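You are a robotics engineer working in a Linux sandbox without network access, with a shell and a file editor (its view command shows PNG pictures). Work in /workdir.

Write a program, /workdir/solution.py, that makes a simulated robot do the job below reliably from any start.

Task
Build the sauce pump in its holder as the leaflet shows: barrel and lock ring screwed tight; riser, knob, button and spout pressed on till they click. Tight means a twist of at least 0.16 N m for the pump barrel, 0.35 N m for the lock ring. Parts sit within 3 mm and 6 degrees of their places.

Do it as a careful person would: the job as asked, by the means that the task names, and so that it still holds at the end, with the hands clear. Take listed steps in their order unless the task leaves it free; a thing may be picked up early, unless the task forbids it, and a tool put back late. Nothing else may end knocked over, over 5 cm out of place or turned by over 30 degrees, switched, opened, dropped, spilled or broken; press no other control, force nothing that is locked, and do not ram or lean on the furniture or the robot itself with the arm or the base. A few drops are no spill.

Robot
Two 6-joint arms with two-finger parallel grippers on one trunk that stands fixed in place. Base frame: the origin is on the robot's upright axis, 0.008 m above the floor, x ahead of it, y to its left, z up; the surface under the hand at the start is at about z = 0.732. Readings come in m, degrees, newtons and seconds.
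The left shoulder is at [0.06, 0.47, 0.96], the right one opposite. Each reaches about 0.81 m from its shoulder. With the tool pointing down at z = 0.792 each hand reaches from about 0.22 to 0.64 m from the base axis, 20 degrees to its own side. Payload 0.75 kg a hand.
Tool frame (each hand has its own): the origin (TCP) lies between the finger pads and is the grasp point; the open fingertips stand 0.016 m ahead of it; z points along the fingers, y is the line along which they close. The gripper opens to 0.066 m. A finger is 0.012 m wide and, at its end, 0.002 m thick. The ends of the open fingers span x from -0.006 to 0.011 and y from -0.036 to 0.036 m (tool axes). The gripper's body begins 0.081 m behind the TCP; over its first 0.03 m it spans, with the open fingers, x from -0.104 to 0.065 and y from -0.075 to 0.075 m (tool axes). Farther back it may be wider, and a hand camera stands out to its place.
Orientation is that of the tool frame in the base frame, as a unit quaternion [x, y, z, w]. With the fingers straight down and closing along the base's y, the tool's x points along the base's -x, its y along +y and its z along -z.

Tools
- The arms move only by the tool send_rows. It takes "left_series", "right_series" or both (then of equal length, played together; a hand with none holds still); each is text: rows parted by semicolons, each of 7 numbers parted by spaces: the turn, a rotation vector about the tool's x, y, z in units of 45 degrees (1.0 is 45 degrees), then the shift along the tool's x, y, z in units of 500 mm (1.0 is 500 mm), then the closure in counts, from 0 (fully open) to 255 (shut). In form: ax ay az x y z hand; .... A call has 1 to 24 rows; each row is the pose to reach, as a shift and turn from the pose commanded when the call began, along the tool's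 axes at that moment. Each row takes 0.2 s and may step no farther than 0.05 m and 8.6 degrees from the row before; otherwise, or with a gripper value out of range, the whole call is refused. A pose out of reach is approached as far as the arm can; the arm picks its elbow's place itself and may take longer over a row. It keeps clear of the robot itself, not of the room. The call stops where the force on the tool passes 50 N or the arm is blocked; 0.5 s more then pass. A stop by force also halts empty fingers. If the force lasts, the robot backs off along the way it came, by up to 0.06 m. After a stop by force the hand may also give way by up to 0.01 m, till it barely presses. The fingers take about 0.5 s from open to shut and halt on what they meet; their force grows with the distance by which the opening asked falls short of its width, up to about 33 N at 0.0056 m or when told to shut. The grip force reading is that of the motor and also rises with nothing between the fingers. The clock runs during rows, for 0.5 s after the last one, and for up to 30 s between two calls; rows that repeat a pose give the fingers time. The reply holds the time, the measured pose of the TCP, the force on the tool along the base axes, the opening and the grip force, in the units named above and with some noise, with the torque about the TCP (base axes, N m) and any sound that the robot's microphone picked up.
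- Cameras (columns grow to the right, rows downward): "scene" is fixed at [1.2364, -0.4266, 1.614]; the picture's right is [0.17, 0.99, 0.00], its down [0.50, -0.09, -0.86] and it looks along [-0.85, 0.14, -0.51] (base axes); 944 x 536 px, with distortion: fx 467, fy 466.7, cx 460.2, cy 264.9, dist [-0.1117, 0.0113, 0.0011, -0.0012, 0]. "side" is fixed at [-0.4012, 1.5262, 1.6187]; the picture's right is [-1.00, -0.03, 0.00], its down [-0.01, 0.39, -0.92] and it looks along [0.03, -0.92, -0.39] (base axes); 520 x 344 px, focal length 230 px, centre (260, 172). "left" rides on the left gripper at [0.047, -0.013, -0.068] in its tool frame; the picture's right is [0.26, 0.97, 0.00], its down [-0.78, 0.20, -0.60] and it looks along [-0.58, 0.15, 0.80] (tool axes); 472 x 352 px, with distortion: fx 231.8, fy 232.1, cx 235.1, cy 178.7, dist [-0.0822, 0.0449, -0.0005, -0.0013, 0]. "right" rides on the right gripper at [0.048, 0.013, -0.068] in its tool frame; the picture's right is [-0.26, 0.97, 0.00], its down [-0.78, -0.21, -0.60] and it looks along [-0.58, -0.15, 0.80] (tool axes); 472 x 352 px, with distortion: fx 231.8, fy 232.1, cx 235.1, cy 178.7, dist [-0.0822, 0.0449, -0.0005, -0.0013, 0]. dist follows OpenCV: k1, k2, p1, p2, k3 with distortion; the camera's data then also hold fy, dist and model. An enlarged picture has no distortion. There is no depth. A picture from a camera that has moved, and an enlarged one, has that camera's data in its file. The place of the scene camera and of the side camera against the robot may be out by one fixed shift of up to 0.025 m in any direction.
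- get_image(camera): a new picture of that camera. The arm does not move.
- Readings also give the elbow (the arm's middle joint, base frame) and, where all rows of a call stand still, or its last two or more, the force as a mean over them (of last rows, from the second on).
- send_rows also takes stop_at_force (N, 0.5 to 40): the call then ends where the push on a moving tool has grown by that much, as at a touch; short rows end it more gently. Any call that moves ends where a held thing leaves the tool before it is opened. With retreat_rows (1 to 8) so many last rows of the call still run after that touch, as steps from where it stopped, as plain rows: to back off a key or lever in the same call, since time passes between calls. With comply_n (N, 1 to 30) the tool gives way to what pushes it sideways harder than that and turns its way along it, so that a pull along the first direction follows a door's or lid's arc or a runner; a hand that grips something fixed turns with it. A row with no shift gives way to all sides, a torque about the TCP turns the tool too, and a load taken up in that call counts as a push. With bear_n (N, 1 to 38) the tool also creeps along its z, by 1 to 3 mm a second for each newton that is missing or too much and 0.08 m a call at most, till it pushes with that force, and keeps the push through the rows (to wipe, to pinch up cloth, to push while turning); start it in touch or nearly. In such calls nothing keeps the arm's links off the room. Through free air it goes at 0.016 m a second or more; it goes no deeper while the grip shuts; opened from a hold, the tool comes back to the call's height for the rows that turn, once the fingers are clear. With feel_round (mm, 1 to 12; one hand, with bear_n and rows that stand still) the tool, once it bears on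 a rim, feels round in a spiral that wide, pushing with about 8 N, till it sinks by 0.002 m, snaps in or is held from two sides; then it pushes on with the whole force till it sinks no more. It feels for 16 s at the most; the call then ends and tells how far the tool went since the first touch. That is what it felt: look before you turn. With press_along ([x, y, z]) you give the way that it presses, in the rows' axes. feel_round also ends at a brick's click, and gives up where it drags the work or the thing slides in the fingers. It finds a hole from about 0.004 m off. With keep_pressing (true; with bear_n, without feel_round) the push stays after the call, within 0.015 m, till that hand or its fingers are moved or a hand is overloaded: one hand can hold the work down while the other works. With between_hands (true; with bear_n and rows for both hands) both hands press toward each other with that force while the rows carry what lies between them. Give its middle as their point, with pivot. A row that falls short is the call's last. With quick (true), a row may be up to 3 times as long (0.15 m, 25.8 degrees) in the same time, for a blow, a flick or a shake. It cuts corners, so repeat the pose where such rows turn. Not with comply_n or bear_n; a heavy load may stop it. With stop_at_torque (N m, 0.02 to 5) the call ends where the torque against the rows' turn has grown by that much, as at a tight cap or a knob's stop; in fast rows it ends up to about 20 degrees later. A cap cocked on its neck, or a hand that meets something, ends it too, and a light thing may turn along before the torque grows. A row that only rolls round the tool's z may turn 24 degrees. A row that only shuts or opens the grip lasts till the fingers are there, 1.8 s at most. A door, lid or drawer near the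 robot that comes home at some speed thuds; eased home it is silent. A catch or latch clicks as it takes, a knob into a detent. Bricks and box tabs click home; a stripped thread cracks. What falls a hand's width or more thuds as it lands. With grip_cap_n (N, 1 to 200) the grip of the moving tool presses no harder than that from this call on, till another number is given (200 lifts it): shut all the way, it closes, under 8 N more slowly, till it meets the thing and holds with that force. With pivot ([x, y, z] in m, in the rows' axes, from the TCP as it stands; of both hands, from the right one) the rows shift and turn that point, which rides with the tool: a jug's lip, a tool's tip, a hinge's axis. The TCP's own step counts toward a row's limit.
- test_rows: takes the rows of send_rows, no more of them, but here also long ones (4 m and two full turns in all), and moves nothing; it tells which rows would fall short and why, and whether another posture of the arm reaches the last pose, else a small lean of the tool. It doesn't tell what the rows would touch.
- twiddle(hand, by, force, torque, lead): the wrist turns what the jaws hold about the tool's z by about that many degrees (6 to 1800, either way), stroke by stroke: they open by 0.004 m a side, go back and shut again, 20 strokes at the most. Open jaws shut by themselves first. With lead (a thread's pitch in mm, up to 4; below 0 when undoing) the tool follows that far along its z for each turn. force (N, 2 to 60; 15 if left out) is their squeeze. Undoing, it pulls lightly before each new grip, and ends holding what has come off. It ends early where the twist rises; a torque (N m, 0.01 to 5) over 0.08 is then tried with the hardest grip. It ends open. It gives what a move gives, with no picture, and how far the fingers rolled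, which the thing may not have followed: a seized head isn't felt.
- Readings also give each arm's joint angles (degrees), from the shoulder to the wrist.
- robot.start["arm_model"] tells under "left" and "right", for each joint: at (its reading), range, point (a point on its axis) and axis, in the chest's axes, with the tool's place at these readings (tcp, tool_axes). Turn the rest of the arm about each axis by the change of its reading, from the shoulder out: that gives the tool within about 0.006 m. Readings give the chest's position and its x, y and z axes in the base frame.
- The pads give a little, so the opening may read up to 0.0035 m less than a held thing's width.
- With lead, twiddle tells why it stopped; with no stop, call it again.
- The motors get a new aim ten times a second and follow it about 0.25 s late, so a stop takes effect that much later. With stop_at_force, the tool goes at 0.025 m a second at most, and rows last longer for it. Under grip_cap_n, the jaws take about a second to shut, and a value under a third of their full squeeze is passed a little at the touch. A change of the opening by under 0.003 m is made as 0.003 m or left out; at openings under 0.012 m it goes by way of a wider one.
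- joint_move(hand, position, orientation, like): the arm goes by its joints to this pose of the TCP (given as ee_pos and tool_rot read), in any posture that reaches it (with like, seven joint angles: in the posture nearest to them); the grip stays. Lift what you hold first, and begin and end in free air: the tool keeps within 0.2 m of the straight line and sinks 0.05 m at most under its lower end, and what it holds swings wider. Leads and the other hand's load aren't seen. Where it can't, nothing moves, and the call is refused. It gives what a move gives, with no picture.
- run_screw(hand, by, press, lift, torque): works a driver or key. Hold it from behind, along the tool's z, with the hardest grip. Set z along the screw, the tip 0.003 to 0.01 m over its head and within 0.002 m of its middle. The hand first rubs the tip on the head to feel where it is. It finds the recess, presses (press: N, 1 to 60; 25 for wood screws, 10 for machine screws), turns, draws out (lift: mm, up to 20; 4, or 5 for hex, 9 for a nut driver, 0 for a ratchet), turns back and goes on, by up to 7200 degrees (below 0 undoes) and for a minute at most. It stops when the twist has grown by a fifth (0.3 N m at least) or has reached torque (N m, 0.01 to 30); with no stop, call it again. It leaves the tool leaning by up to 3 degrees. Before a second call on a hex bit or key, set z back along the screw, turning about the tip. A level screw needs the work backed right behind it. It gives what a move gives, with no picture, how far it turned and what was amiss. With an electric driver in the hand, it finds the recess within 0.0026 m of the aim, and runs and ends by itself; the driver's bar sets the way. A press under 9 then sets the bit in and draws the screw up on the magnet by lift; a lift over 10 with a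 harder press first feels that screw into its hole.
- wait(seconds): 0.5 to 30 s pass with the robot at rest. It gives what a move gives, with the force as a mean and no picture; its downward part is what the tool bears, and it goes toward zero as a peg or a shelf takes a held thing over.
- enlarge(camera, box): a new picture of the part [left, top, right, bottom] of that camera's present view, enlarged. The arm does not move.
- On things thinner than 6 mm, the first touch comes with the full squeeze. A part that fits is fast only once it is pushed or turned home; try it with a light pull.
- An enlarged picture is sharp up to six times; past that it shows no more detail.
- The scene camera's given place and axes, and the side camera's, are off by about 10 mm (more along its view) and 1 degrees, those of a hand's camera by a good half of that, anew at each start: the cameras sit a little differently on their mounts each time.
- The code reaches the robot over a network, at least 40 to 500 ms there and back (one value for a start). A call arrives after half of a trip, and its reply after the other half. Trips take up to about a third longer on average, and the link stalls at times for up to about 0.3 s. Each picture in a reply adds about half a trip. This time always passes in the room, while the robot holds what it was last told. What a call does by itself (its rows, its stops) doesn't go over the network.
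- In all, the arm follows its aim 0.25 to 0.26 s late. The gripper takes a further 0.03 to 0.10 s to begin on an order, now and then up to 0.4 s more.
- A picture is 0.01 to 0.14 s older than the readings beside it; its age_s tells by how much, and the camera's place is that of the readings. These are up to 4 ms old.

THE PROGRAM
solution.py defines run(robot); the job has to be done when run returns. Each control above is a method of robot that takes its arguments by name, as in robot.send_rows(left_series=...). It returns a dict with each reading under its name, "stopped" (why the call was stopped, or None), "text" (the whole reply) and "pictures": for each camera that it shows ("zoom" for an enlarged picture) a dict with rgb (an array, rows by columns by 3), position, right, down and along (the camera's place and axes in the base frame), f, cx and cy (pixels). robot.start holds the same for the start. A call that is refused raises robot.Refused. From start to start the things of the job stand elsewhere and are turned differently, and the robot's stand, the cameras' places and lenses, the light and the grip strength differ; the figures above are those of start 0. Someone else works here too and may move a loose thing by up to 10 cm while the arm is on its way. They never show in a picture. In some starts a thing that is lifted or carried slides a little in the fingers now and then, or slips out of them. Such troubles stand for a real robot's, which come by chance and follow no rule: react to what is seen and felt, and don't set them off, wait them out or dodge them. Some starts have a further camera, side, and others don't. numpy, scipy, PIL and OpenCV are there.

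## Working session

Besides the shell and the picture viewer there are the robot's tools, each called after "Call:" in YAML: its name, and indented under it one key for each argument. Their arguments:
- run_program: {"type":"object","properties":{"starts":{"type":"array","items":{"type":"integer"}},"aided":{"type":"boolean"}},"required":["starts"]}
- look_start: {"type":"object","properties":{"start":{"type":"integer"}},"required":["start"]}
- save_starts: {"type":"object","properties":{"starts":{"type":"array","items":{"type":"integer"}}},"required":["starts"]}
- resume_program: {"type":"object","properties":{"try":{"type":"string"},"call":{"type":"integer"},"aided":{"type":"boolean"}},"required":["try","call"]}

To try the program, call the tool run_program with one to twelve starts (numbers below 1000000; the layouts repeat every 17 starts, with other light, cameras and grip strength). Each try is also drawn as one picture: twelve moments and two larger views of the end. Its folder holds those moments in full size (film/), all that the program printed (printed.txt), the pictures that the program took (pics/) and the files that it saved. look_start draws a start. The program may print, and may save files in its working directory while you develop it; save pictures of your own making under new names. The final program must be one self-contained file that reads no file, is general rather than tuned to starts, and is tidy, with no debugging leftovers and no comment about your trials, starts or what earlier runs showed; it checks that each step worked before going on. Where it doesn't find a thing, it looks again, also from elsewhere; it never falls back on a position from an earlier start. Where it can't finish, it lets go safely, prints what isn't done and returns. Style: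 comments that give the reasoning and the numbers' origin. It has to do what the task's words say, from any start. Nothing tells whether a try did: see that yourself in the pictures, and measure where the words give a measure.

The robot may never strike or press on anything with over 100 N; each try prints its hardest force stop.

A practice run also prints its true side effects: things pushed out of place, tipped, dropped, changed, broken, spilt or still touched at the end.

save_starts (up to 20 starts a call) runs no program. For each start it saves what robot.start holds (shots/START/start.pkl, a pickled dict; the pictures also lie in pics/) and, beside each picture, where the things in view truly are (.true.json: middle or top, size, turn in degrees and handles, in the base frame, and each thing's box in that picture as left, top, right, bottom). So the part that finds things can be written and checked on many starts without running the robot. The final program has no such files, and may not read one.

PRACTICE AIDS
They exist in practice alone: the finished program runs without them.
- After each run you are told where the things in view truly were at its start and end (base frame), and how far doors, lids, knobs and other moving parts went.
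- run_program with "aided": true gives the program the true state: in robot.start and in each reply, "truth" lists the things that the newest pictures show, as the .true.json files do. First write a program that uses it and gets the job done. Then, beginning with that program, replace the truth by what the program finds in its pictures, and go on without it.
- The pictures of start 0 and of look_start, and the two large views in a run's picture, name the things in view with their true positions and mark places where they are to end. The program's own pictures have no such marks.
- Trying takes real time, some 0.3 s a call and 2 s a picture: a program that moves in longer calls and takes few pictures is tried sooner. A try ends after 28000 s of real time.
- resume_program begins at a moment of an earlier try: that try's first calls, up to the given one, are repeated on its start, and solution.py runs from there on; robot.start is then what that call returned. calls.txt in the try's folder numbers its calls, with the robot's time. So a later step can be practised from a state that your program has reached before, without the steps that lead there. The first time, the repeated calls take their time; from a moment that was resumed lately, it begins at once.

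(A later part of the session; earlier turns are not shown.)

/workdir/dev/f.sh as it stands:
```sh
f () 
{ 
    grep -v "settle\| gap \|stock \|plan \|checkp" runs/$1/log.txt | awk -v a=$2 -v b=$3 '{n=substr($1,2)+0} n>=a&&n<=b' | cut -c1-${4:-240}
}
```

```bash
cd /workdir && cat src/f_parts.py src/g_gripper.py | cut -c1-200; cat dev/rec.py; cat tmp/p1.py; cat tmp/c.py
```

```text
# ---------------------------------------------------------------- the parts
# Measured in close-ups. Each part's frame is at its foot, z up as it sits in the pump. The pump's own frame is the
# holder's: on the table under the barrel, x toward the riser.

SPAN = 66  # from the barrel's axis to the riser's
EGG = ((0, 0, 10), (SPAN, 0, 0))


def bore(radius, top, *floors, x=0):
    """A round cavity, open above; floors are (radius, height) from the deepest up."""
    steps = [corner for (r, z), (_, above) in zip(floors, floors[1:]) for corner in ((r, z), (r, above))]
    return Swept([(0, floors[0][1]), *steps, floors[-1], (radius, top), (radius, top + 2), (0, top + 2)], at=(x, 0, 0))


Bulk = namedtuple("Bulk", "centre mass")


class Kind:
    """A kind of thing. symmetry is "none", "round", "reversible" (round, with like ends) or "ball"."""

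    def __init__(self, name, colour, symmetry, shape, usual=(0,), count=1):
        self.name, self.colour, self.symmetry, self.shape = name, colour, symmetry, shape
        self.usual, self.count = usual, count

    def apart(self, a, b):
        """How far the thing moves between two poses, leaving out turns that do not show."""
        arm = self.shape.radius * (self.symmetry != "ball")
        marks = self.shape.middle + arm * np.array([[0, 0, 1], [0, 0, -1], [self.symmetry == "none", 0, 0]])
        return np.linalg.norm(apply(a, marks) - apply(b, marks), axis=1).max()

    def like(self, place, other=None):
        """The same pose, turned as near to another as its symmetry allows; by default so that its y lies level."""
        if self.symmetry == "none":
            return place
        axis = place[:3, 2]
        if other is None:
            axis = UP if self.symmetry == "ball" else -axis if self.symmetry == "reversible" and axis[2] < 0 else axis
            rotation = rot_z(bearing(axis)) @ rot_y(angle_between(axis, UP))
        elif self.symmetry == "ball":
            rotation = other[:3, :3]
        else:
            rotation = Rotation.align_vectors(axis, other[:3, 2])[0].as_matrix() @ other[:3, :3]
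        return pose(rotation, apply(place, self.shape.middle) - rotation @ self.shape.middle)

    def usual_rests(self):
        return [rest for rest in self.rests if any(abs(angle_between(rest[:3, 2], UP) - tilt) < 6 for tilt in self.usual)]

    @cached_property
    def bulk(self):
        """Its centre of mass and its mass in kg, if it is of steel or of plastic."""
        low, high = self.shape.points.min(0), self.shape.points.max(0)
        cloud = np.random.default_rng(0).uniform(low, high, (20000, 3))
        inside = self.shape.depth(cloud) < 0
        return Bulk(cloud[inside].mean(0), inside.mean() * np.prod(high - low) * (7900 if self.colour == "steel" else 1300))

    def leanings(self, rest):
        """Poses on the edge of its foot from which it safely falls back into this rest."""
        def tipped(heading, tilt):
            place = turned(rest, rot_z(heading) @ rot_y(tilt) @ rot_z(-heading), apply(rest, self.bulk.centre))
            return shifted(place, -apply(place, self.shape.points)[:, 2].min() * UP)

        found = []
        for heading in bearing(rest[:3, 0] if abs(rest[2, 0]) < 0.7 else rest[:3, 2]) + np.arange(0, 360, 90):
            rises = np.diff([apply(tipped(heading, tilt), self.bulk.centre)[2] for tilt in range(3, 49, 3)]) > 0.02 * MM
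            tilt = 0.55 * (3 + 3 * np.argmin([*rises, False]))
            found += [tipped(heading, tilt)] if tilt > 12 else []
        return found

    @cached_property
    def rests(self):
        """Its poses on a level top, middle over the origin: upright, and where else its centre of mass lies low."""
        chance, points = np.random.default_rng(0), self.shape.points
        if self.symmetry == "none":
            ups = unit(np.vstack([np.unique(-ConvexHull(points).equations[:, :3].round(2), axis=0),
                                  chance.normal(size=(1500, 3))]))
        else:
            last = {"round": 180, "reversible": 90, "ball": 0}[self.symmetry]
            ups = np.array([[np.sin(a), 0, np.cos(a)] for a in np.radians(range(last + 1))])
        heights = ups @ self.bulk.centre - (ups @ points.T).min(1)
        steady = np.where(ups @ ups.T > np.cos(np.radians(14)), heights, 1).argmin(1) == np.arange(len(ups))
        rests = []
        for up in [UP, *ups[steady & (heights < 2.5 * heights.min()) & (ups[:, 2] < 0.95)]]:
            rotation = Rotation.align_vectors(UP, up)[0].as_matrix()
            rests.append(pose(rotation, -np.r_[(rotation @ self.shape.middle)[:2], (points @ up).min()]))
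        return rests


HOLDER = Kind("holder", "black", "none", Shape(
    Swept([(0, 0), (0.01, 0), (0.01, 5), (0, 5)], rectangle(177, 118.5), at=(27.7, 0, 0)),
    Swept([(18.8, 5), (29.3, 5), (29.3, 18), (18.8, 18)], EGG),
    *[Swept([(0, 5), (4, 5), (4, 7.5), (0, 7.5)], at=(x, y, 0)) for x in (-53.5, 109) for y in (-51, 51)]))
BOARD = Kind("drying board", "blue", "none", Shape(
    Swept([(0, 0), (0.01, 0), (0.01, 8), (0, 8)], rectangle(208, 88)),
    *[Swept([(0, 8), (7.7, 8), (7.7, 22), (0, 22)], at=(x, 0, 0)) for x in (-75, -15)],
    *[Swept([(5.2, 8), (8.6, 8), (8.6, 13), (5.2, 13)], at=(75, y, 0)) for y in (-22, 22)]))
LEAFLET = Kind("leaflet", "white", "none", Shape(
    Swept([(0, -4), (0.01, -4), (0.01, 0), (0, 0)], rectangle(297, 420), at=(69, 0, 134), rotation=rot_y(-62))))
DISH = Kind("dish", "white", "none", Shape(
    Swept([(0, 0), (4, 0), (8, 14), (5, 14), (2, 3), (0, 3)], rectangle(214, 84))), count=2)
# A recipe card stands behind the dishes, where the cameras get no full view. Its corner of the table is kept clear.
RECIPE_CORNER = Kind("recipe card", None, "none", Shape(Hull(list(itertools.product((190, 450), (-450, -130), (0, 280))))))
BLOCK = Kind("valve block", "white", "none", Shape(
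    Swept([(0, 0), (17.9, 0), (17.9, 34), (0, 34)], EGG),
    cavities=[bore(22.8, 34, (8.7, 12), (22.8, 18.3)), bore(12.8, 34, (8.7, 12), (12.8, 18.3), x=SPAN)]))
BALL = Kind("valve ball", "steel", "ball", Shape(Wire([(0, 0, 8)], 8)), count=2)
BARREL = Kind("pump barrel", "steel", "round", Shape(Swept(
    [(17.8, 0), (21.5, 0), (21.5, 9.1), (21.5, 76), (26.7, 76), (26.7, 85.5), (21.3, 85.5), (21.3, 101), (17.8, 101)]
)), usual=(90,))
RISER = Kind("riser pipe", "steel", "round", Shape(Swept(
    [(8.7, 0), (11.9, 0), (11.9, 79.2), (15.8, 79.2), (15.8, 85), (11.9, 85), (11.9, 92), (8.9, 92), (8.9, 108),
     (7.7, 109), (5.9, 109), (5.9, 82), (8.7, 82)])), usual=(90,))
SPRING = Kind("return spring", "steel", "reversible", Shape(Swept([(14.2, 0), (16.7, 4), (16.7, 42), (14.2, 42)])))
SPRING_ENVELOPE = Shape(Swept([(0, 0), (16.9, 0), (16.9, 44), (0, 44)]))
PISTON = Kind("piston", "white", "round", Shape(Swept(
    [(0, 0), (13, 0), (13, 2.5), (17.4, 2.5), (17.4, 7.5), (17.4, 10.4), (17.4, 16), (4.5, 16), (4.5, 95), (3.2, 95),
     (3.2, 105), (2.2, 106), (0, 106)])))
GUIDE = Kind("rod guide", "yellow", "round", Shape(Swept(
    [(5.1, 0), (17, 0), (17, 10.3), (20.9, 10.3), (20.9, 13.8), (11, 13.8), (11, 23.6), (10.6, 24), (5.9, 24),
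     (5.1, 23.2)])))
LID = Kind("pump lid", "steel", "none", Shape(
    Swept([(0, 0), (74.8, 0), (74.8, 14), (71.9, 14), (71.9, 2), (0, 2)], at=(22, 0, 0)),
    cavities=[bore(22.8, 2, (22.8, -2)), bore(13, 2, (13, -2), x=SPAN)]))
LOCK_RING = Kind("lock ring", "black", "round", Shape(Swept(
    [(22, 0), (28.2, 0), (28.2, 18.8), (27.2, 19), (27.2, 22), (13, 22), (12.2, 21.2), (12.2, 18), (22, 18)])))
RING = Kind("portion ring", "green", "reversible", Shape(Swept(
    [(5, 0.8), (5.9, 0), (12, 0.3), (12, 8.7), (5.9, 9), (5, 8.2)])), count=2)
KNOB = Kind("pump knob", "black", "round", Shape(Swept(
    [(0, 10), (3.5, 10), (3.5, 0), (10.8, 0), (10.8, 11.2), (21, 15), (21, 17.7), (21, 22.6), (20.5, 23), (14.2, 23),
     (13.4, 22.2), (13.4, 18), (0, 18)])))
BUTTON = Kind("colour button", "red", "round", Shape(Swept(
    [(0, 0), (12.3, 0), (12.9, 0.8), (12.9, 12.4), (10.4, 15), (0, 15)])))
SPOUT = Kind("spout", "steel", "none", Shape(
    Swept([(0, 18), (9.3, 18), (9.3, 1.7), (10.8, 0), (13.4, 0), (13.4, 18), (13.4, 28.1), (9.4, 32.1), (0, 32.1)]),
    Wire([(12, 0, 25.3), (39.7, 0, 27.9), (43.4, 0, 27.6), (46.4, 0, 25.9), (48.6, 0, 22.8), (52, 0, 15.4)], 4.4),
    cavities=[Swept([(0, -6), (7.4, -6), (4.5, 0), (0, 0)], at=(52, 0, 15.4), rotation=rot_y(-25))]), usual=(90, 180))
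PARTS = (BLOCK, BALL, BARREL, RISER, SPRING, PISTON, GUIDE, LID, LOCK_RING, RING, KNOB, BUTTON, SPOUT)
CARRIERS = (HOLDER, BOARD, LID, RING)  # other things may lie on these


# ---------------------------------------------------------------- the gripper
# Measured in pictures that one hand took of the other. Sections are (z, x from, x to, y from, y to) in tool axes.

def lofted(*sections):
    return Hull([(x, y, z) for z, *spans in sections for x in spans[:2] for y in spans[2:]])


FINGER_SECTIONS = ((16, -2.3, 8.3, 0, 2), (-35, -24, 21, 3.5, 22), (-50, -30, 29, 5, 25), (-75, -28, 20, 5, 25))
FINGERS = {side: Shape(lofted(*[(z, x0, x1, side * y0, side * y1) for z, x0, x1, y0, y1 in FINGER_SECTIONS]))
           for side in (1, -1)}
HAND_BODY = Shape(lofted((-75, -42, 28, -75, 75), (-110, -42, 28, -75, 75)),
                  lofted((-70, 28, 66, -25, 25), (-96, 28, 66, -25, 25)),
                  lofted((-93, -108, -100, -23, 23), (-115, -120, -42, -23, 23), (-141, -85, -42, -23, 23)),
                  lofted(*[(z, -45, front, -35, 35) for z, front in ((-110, 30), (-150, 34), (-190, 37), (-230, 40))]))


def fingers_at(tool, gap):
    return [(shape, tool @ pose(position=[0, side * gap / 2, 0])) for side, shape in FINGERS.items()]
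"""Development only: a robot wrapper that logs every call and reply."""
import pickle, numpy as np, cv2
class Rec:
    def __init__(s, robot):
        s._r=robot; s.start=robot.start; s.Refused=robot.Refused
        s._f=open('log.pkl','wb'); s.calls=-1; s.truth=[]; s.now=0; s._put('start',{},robot.start)
    def _put(s,name,kw,r):
        r=dict(r); s.calls+=1; s.now=r.get('time_s',s.now)
        new=r.get('truth') or []
        s.latest=new or getattr(s,'latest',[])
        for x in new:
            same=[t for t in s.truth if t['name']==x['name'] and not any(t is n for n in new)]
            near=[t for t in same if np.linalg.norm(np.array(t['centre'])-x['centre'])<.006]
            drop=near if x['name'] in('valve ball','portion ring') else same
            s.truth=[t for t in s.truth if not any(t is d for d in drop)]+[x]
        if r.get('pictures'):
            r['pictures']={c:{**p,'rgb':cv2.imencode('.png',p['rgb'])[1]} for c,p in r['pictures'].items()}
        pickle.dump((name,kw,r),s._f); s._f.flush()
    def note(s,tag,**kw):
        pickle.dump(('note',dict(tag=tag,**kw),{}),s._f); s._f.flush()
    def __getattr__(s,name):
        def f(**kw):
            r=getattr(s._r,name)(**kw); s._put(name,kw,r); return r
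        return f
def load(run):
    import glob
    p=run if '/' in str(run) else glob.glob(f'/workdir/runs/{int(run):03d}_*')[0]
    out=[]
    with open(p+'/log.pkl','rb') as f:
        while True:
            try: n,kw,r=pickle.load(f)
            except Exception: break
            for c,pic in (r.get('pictures') or {}).items(): pic['rgb']=cv2.imdecode(pic['rgb'],cv2.IMREAD_COLOR)
            out.append((n,kw,r))
    return out

def _names(G):
    out={}
    def add(k,v):
        if isinstance(v,type) and v.__module__==G['Arm'].__module__ or type(v).__name__ in('Shape','Kind'): out.setdefault(k,v)
    for k,v in G.items():
        add(k,v)
        if isinstance(v,dict) and k.isupper():
            for kk,vv in v.items(): add(f'{k}/{kk}',vv)
    return out
def save_state(obj,path,G):
    ids={id(v):k for k,v in _names(G).items()}
    class P(pickle.Pickler):
        def persistent_id(s,o): return 'robot' if isinstance(o,Rec) else ids.get(id(o))
    with open(path,'wb') as f: P(f).dump(obj)
def load_state(path,G,robot=None):
    names={**_names(G),'robot':robot}
    class U(pickle.Unpickler):
        def persistent_load(s,k): return names[k]
    return U(open(path,'rb')).load()
import sys; sys.path.insert(0,'/workdir/dev')
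from off import *
import builtins; builtins.LOG=lambda *a:None
def world(s):
    run=glob.glob(f'/workdir/runs/01[13]_start{s}')[0]; arms,views,t,truth=survey(run); G=pickle.load(open(run+'/guess.pkl','rb'))
    b=Bench.__new__(Bench); b.arms,b.table,b.things,b.held,b.working=arms,t,[],None,None
    for k in (HOLDER,BOARD,LEAFLET,DISH): 
        g,r=G[k.name]; b.things+=[Thing(k,g[i][1]) for i in r[:k.count]]
    for k in PARTS:
        for x in [x for x in truth if k.name in x['name']][:k.count]:
            tilt=x.get('tilt',0); g,r=G[k.name]
            if k in(BLOCK,LID) : P=g[r[0]][1]
            elif k is SPOUT: P=g[r[0]][1] if r else k.usual_rests()[0]
            elif k in(BARREL,RISER): P=pose(rot_z(x['yaw'])@rot_y(tilt)) if not r else g[r[0]][1]
            else: P=np.eye(4)
            th=Thing(k,P); m=np.array(x['centre']); m[2]=max(m[2],t+(th.middle-th.skin)[:,2].max()) if m[2]-t-(th.middle-th.skin)[:,2].max()>.0035 else t+(th.middle-th.skin)[:,2].max(); th.place=shifted(th.place,m-th.middle); b.things.append(th)
    return b
def diag(b,th,goal):
    T,W,C=grips(th.kind); o=[]
    for H in (picks(b,th),holds_at(b,th.kind,goal,T,W,b.arms)):
        pts=b.obstacles(th)
        if not H: o.append('unreach'); continue
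        er=lambda p,h:elbow_room(p,h.tool,h.width,h.stop.opening)
        r=[er(pts,h) for h in H]; h=H[int(np.argmax(r))]
        who=min([t for t in b.things if t is not th],key=lambda t:er(t.skin,h)).kind.name.split()[-1]
        o.append(f'{len(H)}h {min(max(r),.02)*1e3:.1f} {who}')
    return '{'+';'.join(o)+f' @{th.middle[0]:.2f},{th.middle[1]:.2f}'+'}'
def play(b,th,goal,aside=False):
    k=th.kind; o=''
    for _ in range(8):
        c,f=cheapest_chain(b,th,goal,[],aside)
        if c>4.5: c,f=cheapest_chain(b,th,goal,free_stops(b,th),aside)
        if f is None: o+='FAIL'+diag(b,th,goal); c0=99; break
        if not o: o=f'{c:.0f}:'+(diag(b,th,goal) if c>14 else ''); c0=c
        lean=angle_between(f.tool[:3,2],-UP); sk=abs(np.degrees(np.arcsin(f.tool[2,1]))); sk=f's{sk:.0f}' if sk>8 else ''
        if not b.held: b.held,b.grip,b.width,b.working=th,inverse(f.tool)@th.place,f.width,f.arm; o+=f'{f.arm.name[0].upper()}{lean:.0f}{sk}'
        else:
            b.held=None; o+=f'>{lean:.0f}{sk}'; stop=f.stop
            if stop.cost: th.place=k.like(stop.rest.place); o+=('u' if stop.rest.place[2,2]>.9 else 'l')+("'" if stop.rest is not stop else '')
            if stop is goal or aside: break
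    b.held=None; return c0,o
nm=lambda k:k.name.split()[0 if k is LOCK_RING else -1][:4]
if __name__=='__main__':
  for s in map(int,sys.argv[1:]):
    b=world(s); pump=Pump(b); H=pump.place; out=f'{s}:'; t0=time.time()
    for n,st in enumerate(STEPS):
            for s2 in STEPS[n+1:] if st.kind in (BLOCK,BARREL,RISER,LID) else ():
                for th in b.things:
                    if th.kind is s2.kind and th not in pump.parts and in_the_way(b,apply(pump.place@st.seat,st.kind.shape.skin),th): out+=f' ASIDE<{nm(st.kind)} {nm(th.kind)} '+play(b,th,s2.goal(pump),True)[1]
            k=st.kind; th=next(t for t in b.things if t.kind is k and t not in pump.parts); c0,o=play(b,th,st.goal(pump))
            th.place=pump.place@st.seat; pump.parts.append(th)
            if c0>4.9: out+=f' {nm(k)} {o}'
    print(out,f'{time.time()-t0:.0f}s',flush=True)
import sys; sys.path.insert(0,'dev')
import rec,numpy as np
L=rec.load('runs/'+sys.argv[1]); 
for i in range(int(sys.argv[2]),int(sys.argv[3])+1):
    n,k,r=L[i]
    if n!='send_rows': print(i,n); continue
    h='left' if 'left_series' in k else 'right'; rows=k[h+'_series'].split(';')
    ex=' | '.join(l for l in r['text'].split('\n') if not l.startswith(('left_','right_','chest','time_s','head')))
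    print(i,r['time_s'],h,len(rows),np.delete(r[h+'_joint angles'],2),r[h+'_ee_pos'],r[h+'_ft_force'],r[h+'_finger_gap'],ex[:200])
    if len(sys.argv)>4:
        for row in rows[:int(sys.argv[4])]: print('     ',(np.array(row.split(),float)*[45,45,45,500,500,500,1]).round(1).tolist())
```

```bash
cd /workdir && . dev/f.sh; f 042_start37 328 570 330 | grep -v "peek" | head -60; grep -h "STEP\|END" runs/042_start35/log.txt runs/042_start37/log.txt | tr '\n' ' '
```

```text
[328]  after 0.6 [-0.1  -0.17  0.78] [-0.02  0.3  -0.  ] [([0.472, 0.152, 0.821], -70.0, 0, [0.767, 0.876])]
[328] STEP 5 return spring
[328] hold left lean 3 [0.54 0.41 0.79] pick [  8.  40.  84.  -3.  58. 125.]
[332]  hover 0.6 [-0.43 -1.57 -0.5 ] [-0.07 -0.47 -0.  ]
[336]  in hand 0.54 [0.16 1.27 0.8 ] [0.39 0.   0.  ] 0.032
[336] hold left lean 1 [0.47 0.21 0.89] goal [32. 30. 79. -0. 71.  7.]
[339]  in hand 0.54 [-1.14 -0.29 -0.15] [-0.24 -1.38 -0.01] 0.032
[341]  mouth 0.43 [ 0.05 -0.12 -0.35]
[347]  path (0.3 0.4 24.9 F2) (1.3 -0.3 23.2 F8) (2.4 -1.0 22.8 F10) (2.2 -0.8 22.7 F10)
[372]  path (1.5 -0.9 22.7 F7) (1.4 -0.8 23.0 F12) (1.8 -0.2 22.7 F13) (1.2 -0.9 23.0 F6) (1.4 -0.4 23.5 F10) (1.5 -0.2 22.6 F12) (1.2 -0.6 23.3 F8) (1.4 -1.4 23.8 F14) (1.0 -0.9 22.7 F11) (1.2 -0.4 23.2 F11) (1.9 0.1 22.5 F8) (0.8 -1.0 22.9 F7) (1.2 0.3 23.7 F7) (1.2 -0.4 22.3 F11) (1.4 -0.5 23.0 F14) (1.7 -0.8 23.4 F14) (1.1 -
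[372]  path 
[373] TROUBLE it does not go in [([0.461, 0.22, 0.91], 141.0, 14, [0.884, 0.937])] 
[373] hold left lean 2 [0.47 0.21 0.89] goal [ 33.  29.  81.  -2.  69. -97.]
[375]  in hand 0.46 [-0.36  0.26 -0.35] [-0.16  2.4   0.01] 0.0317
[377]  mouth 0.4 [-1.84 -0.54 -0.07]
[383]  path (-0.8 -0.4 24.7 F2) (1.4 -0.8 23.6 F10) (1.6 -1.1 23.5 F14) (1.6 -1.2 23.5 F10)
[408]  path (1.2 -1.2 23.5 F11) (1.6 -1.3 23.4 F14) (1.2 -0.6 23.5 F9) (1.9 -0.9 24.1 F11) (1.3 -1.5 23.8 F10) (1.2 -0.8 23.8 F10) (0.5 -0.7 24.5 F7) (1.4 -1.6 23.5 F12) (1.7 -1.2 24.0 F14) (1.1 -1.3 24.4 F8) (1.3 -1.0 23.5 F9) (2.0 -0.8 24.6 F11) (1.4 -1.8 23.5 F8) (1.7 -0.6 23.7 F11) (0.9 -0.6 25.4 F8) (1.0 -1.4 22.9 F5) (2.0 
[408]  path 
[409] TROUBLE it does not go in [([0.466, 0.221, 0.909], 36.0, 13, [0.882, 0.935])] 
[409] hold left lean 1 [0.47 0.21 0.89] goal [33. 30. 81. -1. 69. 53.]
[411]  in hand 0.5 [-0.13  0.13  0.2 ] [ 0.23  1.6  -0.  ] 0.0317
[413]  mouth 0.41 [ 0.24  1.71 -0.12]
[421]  path (-0.5 -0.6 25.4 F2) (0.2 0.1 23.8 F4) (1.3 -0.7 23.4 F8) (0.8 -0.3 23.4 F6)
[446]  path (0.6 -0.9 23.4 F8) (0.8 -0.6 23.9 F6) (0.6 -0.6 23.4 F13) (1.6 -0.5 23.6 F6) (0.4 -1.5 24.0 F14) (0.9 -0.6 23.3 F8) (1.4 -1.7 23.7 F8) (0.4 -0.4 23.7 F13) (0.6 -0.9 23.4 F6) (0.6 -1.1 23.4 F12) (0.7 -1.5 23.8 F14) (2.0 -0.9 23.6 F7) (0.1 -1.3 23.7 F12) (1.5 0.3 22.7 F5) (0.4 -1.7 23.7 F5) (1.2 -1.5 24.1 F14) (1.3 -1.
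[446]  path 
[447] TROUBLE it does not go in [([0.46, 0.217, 0.908], -174.0, 11, [0.882, 0.934])] 
[447] hold left lean 2 [0.47 0.21 0.89] goal [33. 29. 83. -2. 67. 38.]
[449]  in hand 0.49 [ 0.   -0.24  0.17] [-0.37  3.08  0.03] 0.0317
[451]  mouth 0.42 [-0.33 -0.78 -0.04]
[457]  path (0.4 0.3 25.1 F2) (1.3 -0.2 22.8 F6) (2.2 -0.7 22.8 F12) (1.9 -0.5 22.8 F8)
[482]  path (1.2 -0.4 22.9 F12) (1.2 -0.7 23.0 F7) (1.3 -0.5 23.5 F15) (1.6 -1.1 22.7 F7) (0.6 -0.9 23.6 F14) (1.4 -0.4 22.5 F5) (1.7 -1.5 23.4 F12) (1.1 -0.8 23.6 F16) (1.5 -1.3 22.7 F4) (1.6 -1.6 23.6 F14) (1.2 -1.4 23.8 F12) (1.8 -0.9 23.8 F10) (0.9 -1.1 23.6 F12) (1.4 -0.6 22.6 F6) (0.8 -0.9 24.0 F6) (0.7 -1.6 23.9 F15) (1.6
[482]  path 
[483] TROUBLE it does not go in [([0.46, 0.217, 0.908], 170.0, 11, [0.882, 0.934])] 
[483] hold left lean 5 [0.47 0.21 0.89] goal [ 30.  28.  83.   6.  67. -72.]
[485]  in hand 0.48 [-1.87 -0.07 -2.25] [-0.21  7.91  0.01] 0.0317
[485] hold left lean 13 [0.47 0.21 0.88] goal [ 31.  22.  95.   3.  50. -11.]
[487]  in hand 0.54 [-0.39 -0.1   0.47] [-0.05 -1.25  0.02] 0.0317
[489]  mouth 0.45 [ 0.27 -0.4   0.08]
[495]  path (0.4 -0.1 25.9 F4) (1.1 -0.4 25.8 F10) (1.1 -0.4 25.7 F7)
[520]  path (1.6 -0.8 25.1 F5) (1.1 -0.6 26.3 F6) (1.3 -0.5 25.5 F8) (1.1 -0.5 25.8 F11) (1.2 -1.0 26.4 F7) (1.1 -0.2 25.7 F8) (0.7 -0.4 26.0 F7) (0.8 -0.9 26.3 F9) (1.5 -0.0 26.0 F7) (0.9 -1.8 26.3 F10) (1.0 0.2 25.6 F10) (1.4 -0.1 26.3 F6) (1.6 -0.9 26.6 F10) (1.0 -0.6 25.5 F12) (1.3 0.2 26.2 F7) (0.8 -0.7 26.5 F6) (2.0 -0.1 2
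[520]  path 
[521] TROUBLE it does not go in [([0.461, 0.219, 0.906], 125.0, 5, [0.882, 0.93])] 
[521] hold left lean 12 [0.47 0.22 0.89] goal [  28.   35.   72.    9.   81. -134.]
[523]  in hand 0.53 [-0.57  0.04  0.63] [ 0.32  0.29 -0.07] 0.0317
[525]  mouth 0.41 [ 0.7  -2.29  0.21]
[532]  path (1.0 -0.1 25.7 F3) (1.1 -0.1 24.8 F14) (1.2 -0.2 24.8 F14) (1.2 -0.2 24.9 F10)
[545]  path (0.4 0.2 25.0 F8) (0.4 1.1 25.5 F15) (0.1 -0.2 24.9 F12) (1.3 0.7 25.8 F10) (0.0 -0.7 24.1 F6) (2.1 0.7 25.5 F12) (1.1 0.2 25.5 F14) (-0.2 -0.3 23.6 F8) (1.7 0.8 25.7 F10) (0.7 -0.5 24.7 F10) (0.2 -0.2 24.9 F9) (1.6 0.7 25.9 F12) (-0.3 -0.7 22.4 F2)
[552]  path (-0.4 -0.4 18.5 F2) (-0.3 -0.7 15.8 F3) (-0.1 -0.9 13.4 F3) (-0.1 -0.7 10.6 F4) (-0.2 -0.9 7.2 F2) (-0.2 -0.4 4.0 F2) (-0.5 -0.3 0.1 F2)
[552]  release [([0.465, 0.217, 0.864], 6.0, 5, [0.84, 0.889])]
[556]  after 0.56 [-0.06  1.28  0.06] [-1.15  0.55  0.  ] [([0.464, 0.217, 0.789], -2.0, 0, [0.767, 0.812])]
[556] STEP 6 piston
[556] hold left lean 0 [0.35 0.38 0.83] pick [ 17.   7. 130.  -0.  43. 126.]
[559]  hover 0.58 [ 0.04 -0.67 -0.43] [-0.   -0.07  0.  ]
[563]  in hand 0.54 [-0.46  1.38  0.05] [ 0.52  0.36 -0.  ] 0.0077
[563] hold left lean 1 [0.47 0.21 0.9 ] goal [ 32.  28.  80.   0.  71. -82.]
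[566]  in hand 0.51 [-0.25  0.03  0.3 ] [-0.15  0.19  0.  ] 0.0077
[568]  mouth 0.46 [ 1.11  0.32 -0.14]
[115] STEP 0 valve block [165] STEP 1 valve ball [191] STEP 2 valve ball [209] STEP 3 pump barrel [327] STEP 4 riser pipe [374] STEP 5 return spring [400] STEP 6 piston [437] STEP 7 rod guide [551] STEP 8 pump lid [701] STEP 9 lock ring [905] STEP 10 portion ring [937] STEP 11 portion ring [965] STEP 12 pump knob [996] STEP 13 colour button [1040] STEP 14 spout [1102] END all cpu 163 sim 2757.5 [113] STEP 0 valve block [159] STEP 1 valve ball [182] STEP 2 valve ball [204] STEP 3 pump barrel [298] STEP 4 riser pipe [328] STEP 5 return spring [556] STEP 6 piston [589] STEP 7 rod guide [654] STEP 8 pump lid [716] STEP 9 lock ring [850] STEP 10 portion ring [882] STEP 11 portion ring [908] STEP 12 pump knob [957] STEP 13 colour button [982] STEP 14 spout [1059] END all cpu 126 sim 2277.6 
```

```bash
cd /workdir && . dev/f.sh; f 042_start35 445 552 300 | grep -v "peek" | head -30; f 042_start37 598 655 400 | grep -v "peek" | head -30
```

```text
[448]  in hand 0.67 [ 0.12  0.65 -0.17] [-0.32 -0.42  0.15] 0.0208
[448] hold left lean 25 [0.49 0.   0.9 ] goal [47. 45. 55.  1. 56. -2.]
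[450]  in hand 0.68 [ 0.09 -0.05 -0.02] [-0.09  0.04  0.04] 0.0208
[452]  mouth 0.42 [1.21 0.47 0.72]
[466]  path (-0.4 0.1 63.0 F2) (-0.1 -0.2 63.1 F2) (-0.8 -0.1 56.4 F3) (0.5 -0.2 54.6 F2) (-0.6 -0.8 51.2 F-0) (-0.5 -1.0 50.1 F2) (-0.4 -1.2 49.5 F1) (-0.7 1.1 43.3 F-1) (0.3 -0.7 41.2 F6) (1.2 -1.2 40.5 F8) (0.3 -0.4 40.1 F5)
[475]  path (-0.4 -0.5 38.0 F5) (-1.2 -0.1 33.3 F4) (-1.0 0.2 28.5 F7) (-1.4 -0.0 25.4 F5) (-0.6 -0.1 22.5 F7) (-1.2 -0.3 20.2 F4) (-0.9 -0.1 17.7 F3) (-1.1 0.1 14.8 F6) (-1.1 -0.1 12.4 F5)
[477]  path (1.3 -1.6 12.0 F8) (1.1 -1.5 11.6 F9)
[487]  path (1.1 -1.7 11.5 F9) (1.2 -1.9 10.5 F8) (0.7 -0.7 10.4 F3) (-0.9 -0.8 10.5 F5) (0.7 -0.7 10.2 F7) (-0.2 0.0 10.3 F3) (-0.4 -0.3 10.3 F2) (-0.5 0.1 10.5 F3) (-0.7 -0.8 10.3 F3) (-0.1 -0.3 10.0 F3)
[489]  path (1.2 -1.9 10.0 F7) (0.3 -0.9 9.7 F5)
[510]  path (1.4 -1.1 9.8 F9) (1.5 -1.6 9.6 F10) (1.1 -0.8 9.2 F10) (0.9 -1.6 9.4 F8) (1.4 -0.9 9.2 F7) (0.9 -0.7 9.3 F8) (0.9 -1.9 9.0 F7) (0.8 -0.7 9.2 F6) (-0.2 -1.3 8.7 F6) (0.9 -1.9 8.6 F6) (0.3 -0.2 8.9 F3) (-0.3 -1.2 8.9 F4) (0.5 -0.1 8.8 F3) (0.5 -0.7 8.9 F7) (-0.1 -0.9 9.4 F2) (0.7 -0.4 8.8
[512]  path (1.9 -0.1 7.9 F1) (1.4 -0.1 7.9 F6)
[525]  path (0.5 -0.8 7.7 F6) (0.4 -0.7 7.7 F5) (0.4 0.2 7.7 F2) (1.0 -1.2 7.6 F11) (0.8 -0.9 7.0 F8) (1.4 -0.7 7.2 F8) (1.0 -2.0 6.6 F7) (0.4 -0.2 6.6 F3) (-0.4 -1.1 6.7 F5) (0.8 -1.8 6.5 F5) (1.5 -0.6 10.1 F4) (0.4 -2.3 6.5 F5) (1.8 -1.2 6.2 F11)
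[527]  path (1.4 -1.1 6.0 F5) (1.1 -0.9 6.0 F6)
[545]  path (0.5 -0.6 6.1 F4) (1.5 -1.3 5.8 F10) (1.4 -1.0 5.7 F9) (1.0 -1.9 5.4 F10) (1.0 -1.1 5.4 F4) (-0.1 -1.0 5.4 F3) (0.4 -1.3 5.1 F2) (0.2 -0.8 5.2 F3) (-0.2 -1.5 5.2 F4) (1.3 -2.1 4.7 F10) (-0.1 -0.7 4.9 F3) (0.2 -1.8 4.6 F3) (0.7 -0.8 4.6 F8) (0.5 -0.8 5.2 F4) (1.5 -2.4 4.7 F8) (0.3 -0.2 4.
[547]  path (2.2 -1.9 4.0 F6) (0.9 -1.0 4.0 F6)
[547]  release [([0.487, 0.005, 0.88], -7.0, 1, [0.867, 0.892])]
[551]  after 0.66 [-1.68 -0.43  3.8 ] [-0.45  1.27 -0.  ] [([0.487, 0.005, 0.88], -7.0, 2, [0.867, 0.892])]
[551] STEP 8 pump lid
[551] hold right lean 10 [ 0.33 -0.29  0.77] pick [ 27.  22. 127.  19.  33.  78.]
[598]  in hand 0.69 [ 0.11 -0.01 -0.12] [-0.01 -0.08 -0.  ] 0.0209
[600]  mouth 0.41 [ 0.06  1.87 -0.61]
[609]  path (0.5 -0.3 61.2 F3) (0.4 -0.2 56.9 F2) (-0.0 0.0 51.6 F2) (0.2 -0.1 47.0 F2) (-0.2 0.3 41.7 F1) (0.9 -0.8 41.5 F10) (0.6 -0.6 41.5 F9)
[622]  path (0.6 -1.0 40.2 F4) (-0.3 -0.1 37.5 F9) (0.1 -0.2 34.7 F6) (-0.6 0.0 32.0 F7) (-0.6 0.1 29.5 F6) (-0.4 0.4 27.6 F8) (-0.6 -0.0 25.5 F6) (-0.7 0.0 23.2 F6) (-0.3 -0.2 21.0 F6) (-0.6 0.1 18.5 F7) (-0.5 0.2 16.5 F7) (-0.7 0.2 14.2 F6) (-0.4 -0.1 11.6 F6)
[625]  path (1.3 -1.2 10.8 F12) (1.1 -1.1 10.8 F10) (0.4 -0.9 10.7 F8)
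[650]  path (1.6 -0.5 10.3 F14) (1.5 -1.0 10.3 F12) (1.3 -0.9 10.1 F12) (0.8 -0.9 10.1 F12) (1.1 -0.6 10.1 F13) (0.6 -0.7 10.3 F7) (1.4 -1.3 9.9 F12) (1.4 -0.5 9.8 F13) (0.8 -0.8 10.1 F12) (1.5 -1.5 10.0 F11) (0.7 -0.1 9.7 F12) (0.5 -1.2 9.9 F8) (1.3 -0.5 9.7 F10) (0.5 -0.5 9.5 F12) (0.6 -1.5 9.7 F8) (1.1 -0.1 9.7 F13) (0.6 -1.9 9.3 F12) (0.7 -0.4 9.5 F4) (0.3 -0.2 9.7 F8) (1.4 -2.0 9.5 F13) (0.9 
[650]  path 
[650]  release [([0.467, 0.217, 0.878], 156.0, 0, [0.866, 0.89])]
[654]  after 0.32 [ 0.72 -0.77  3.81] [2.31 0.31 0.  ] [([0.466, 0.217, 0.878], 156.0, 0, [0.866, 0.89])]
[654] STEP 8 pump lid
[654] ASIDE spout
[654] hold left lean 30 [0.65 0.19 0.76] pick [27. 59. 56. -8. 36. 26.]
```

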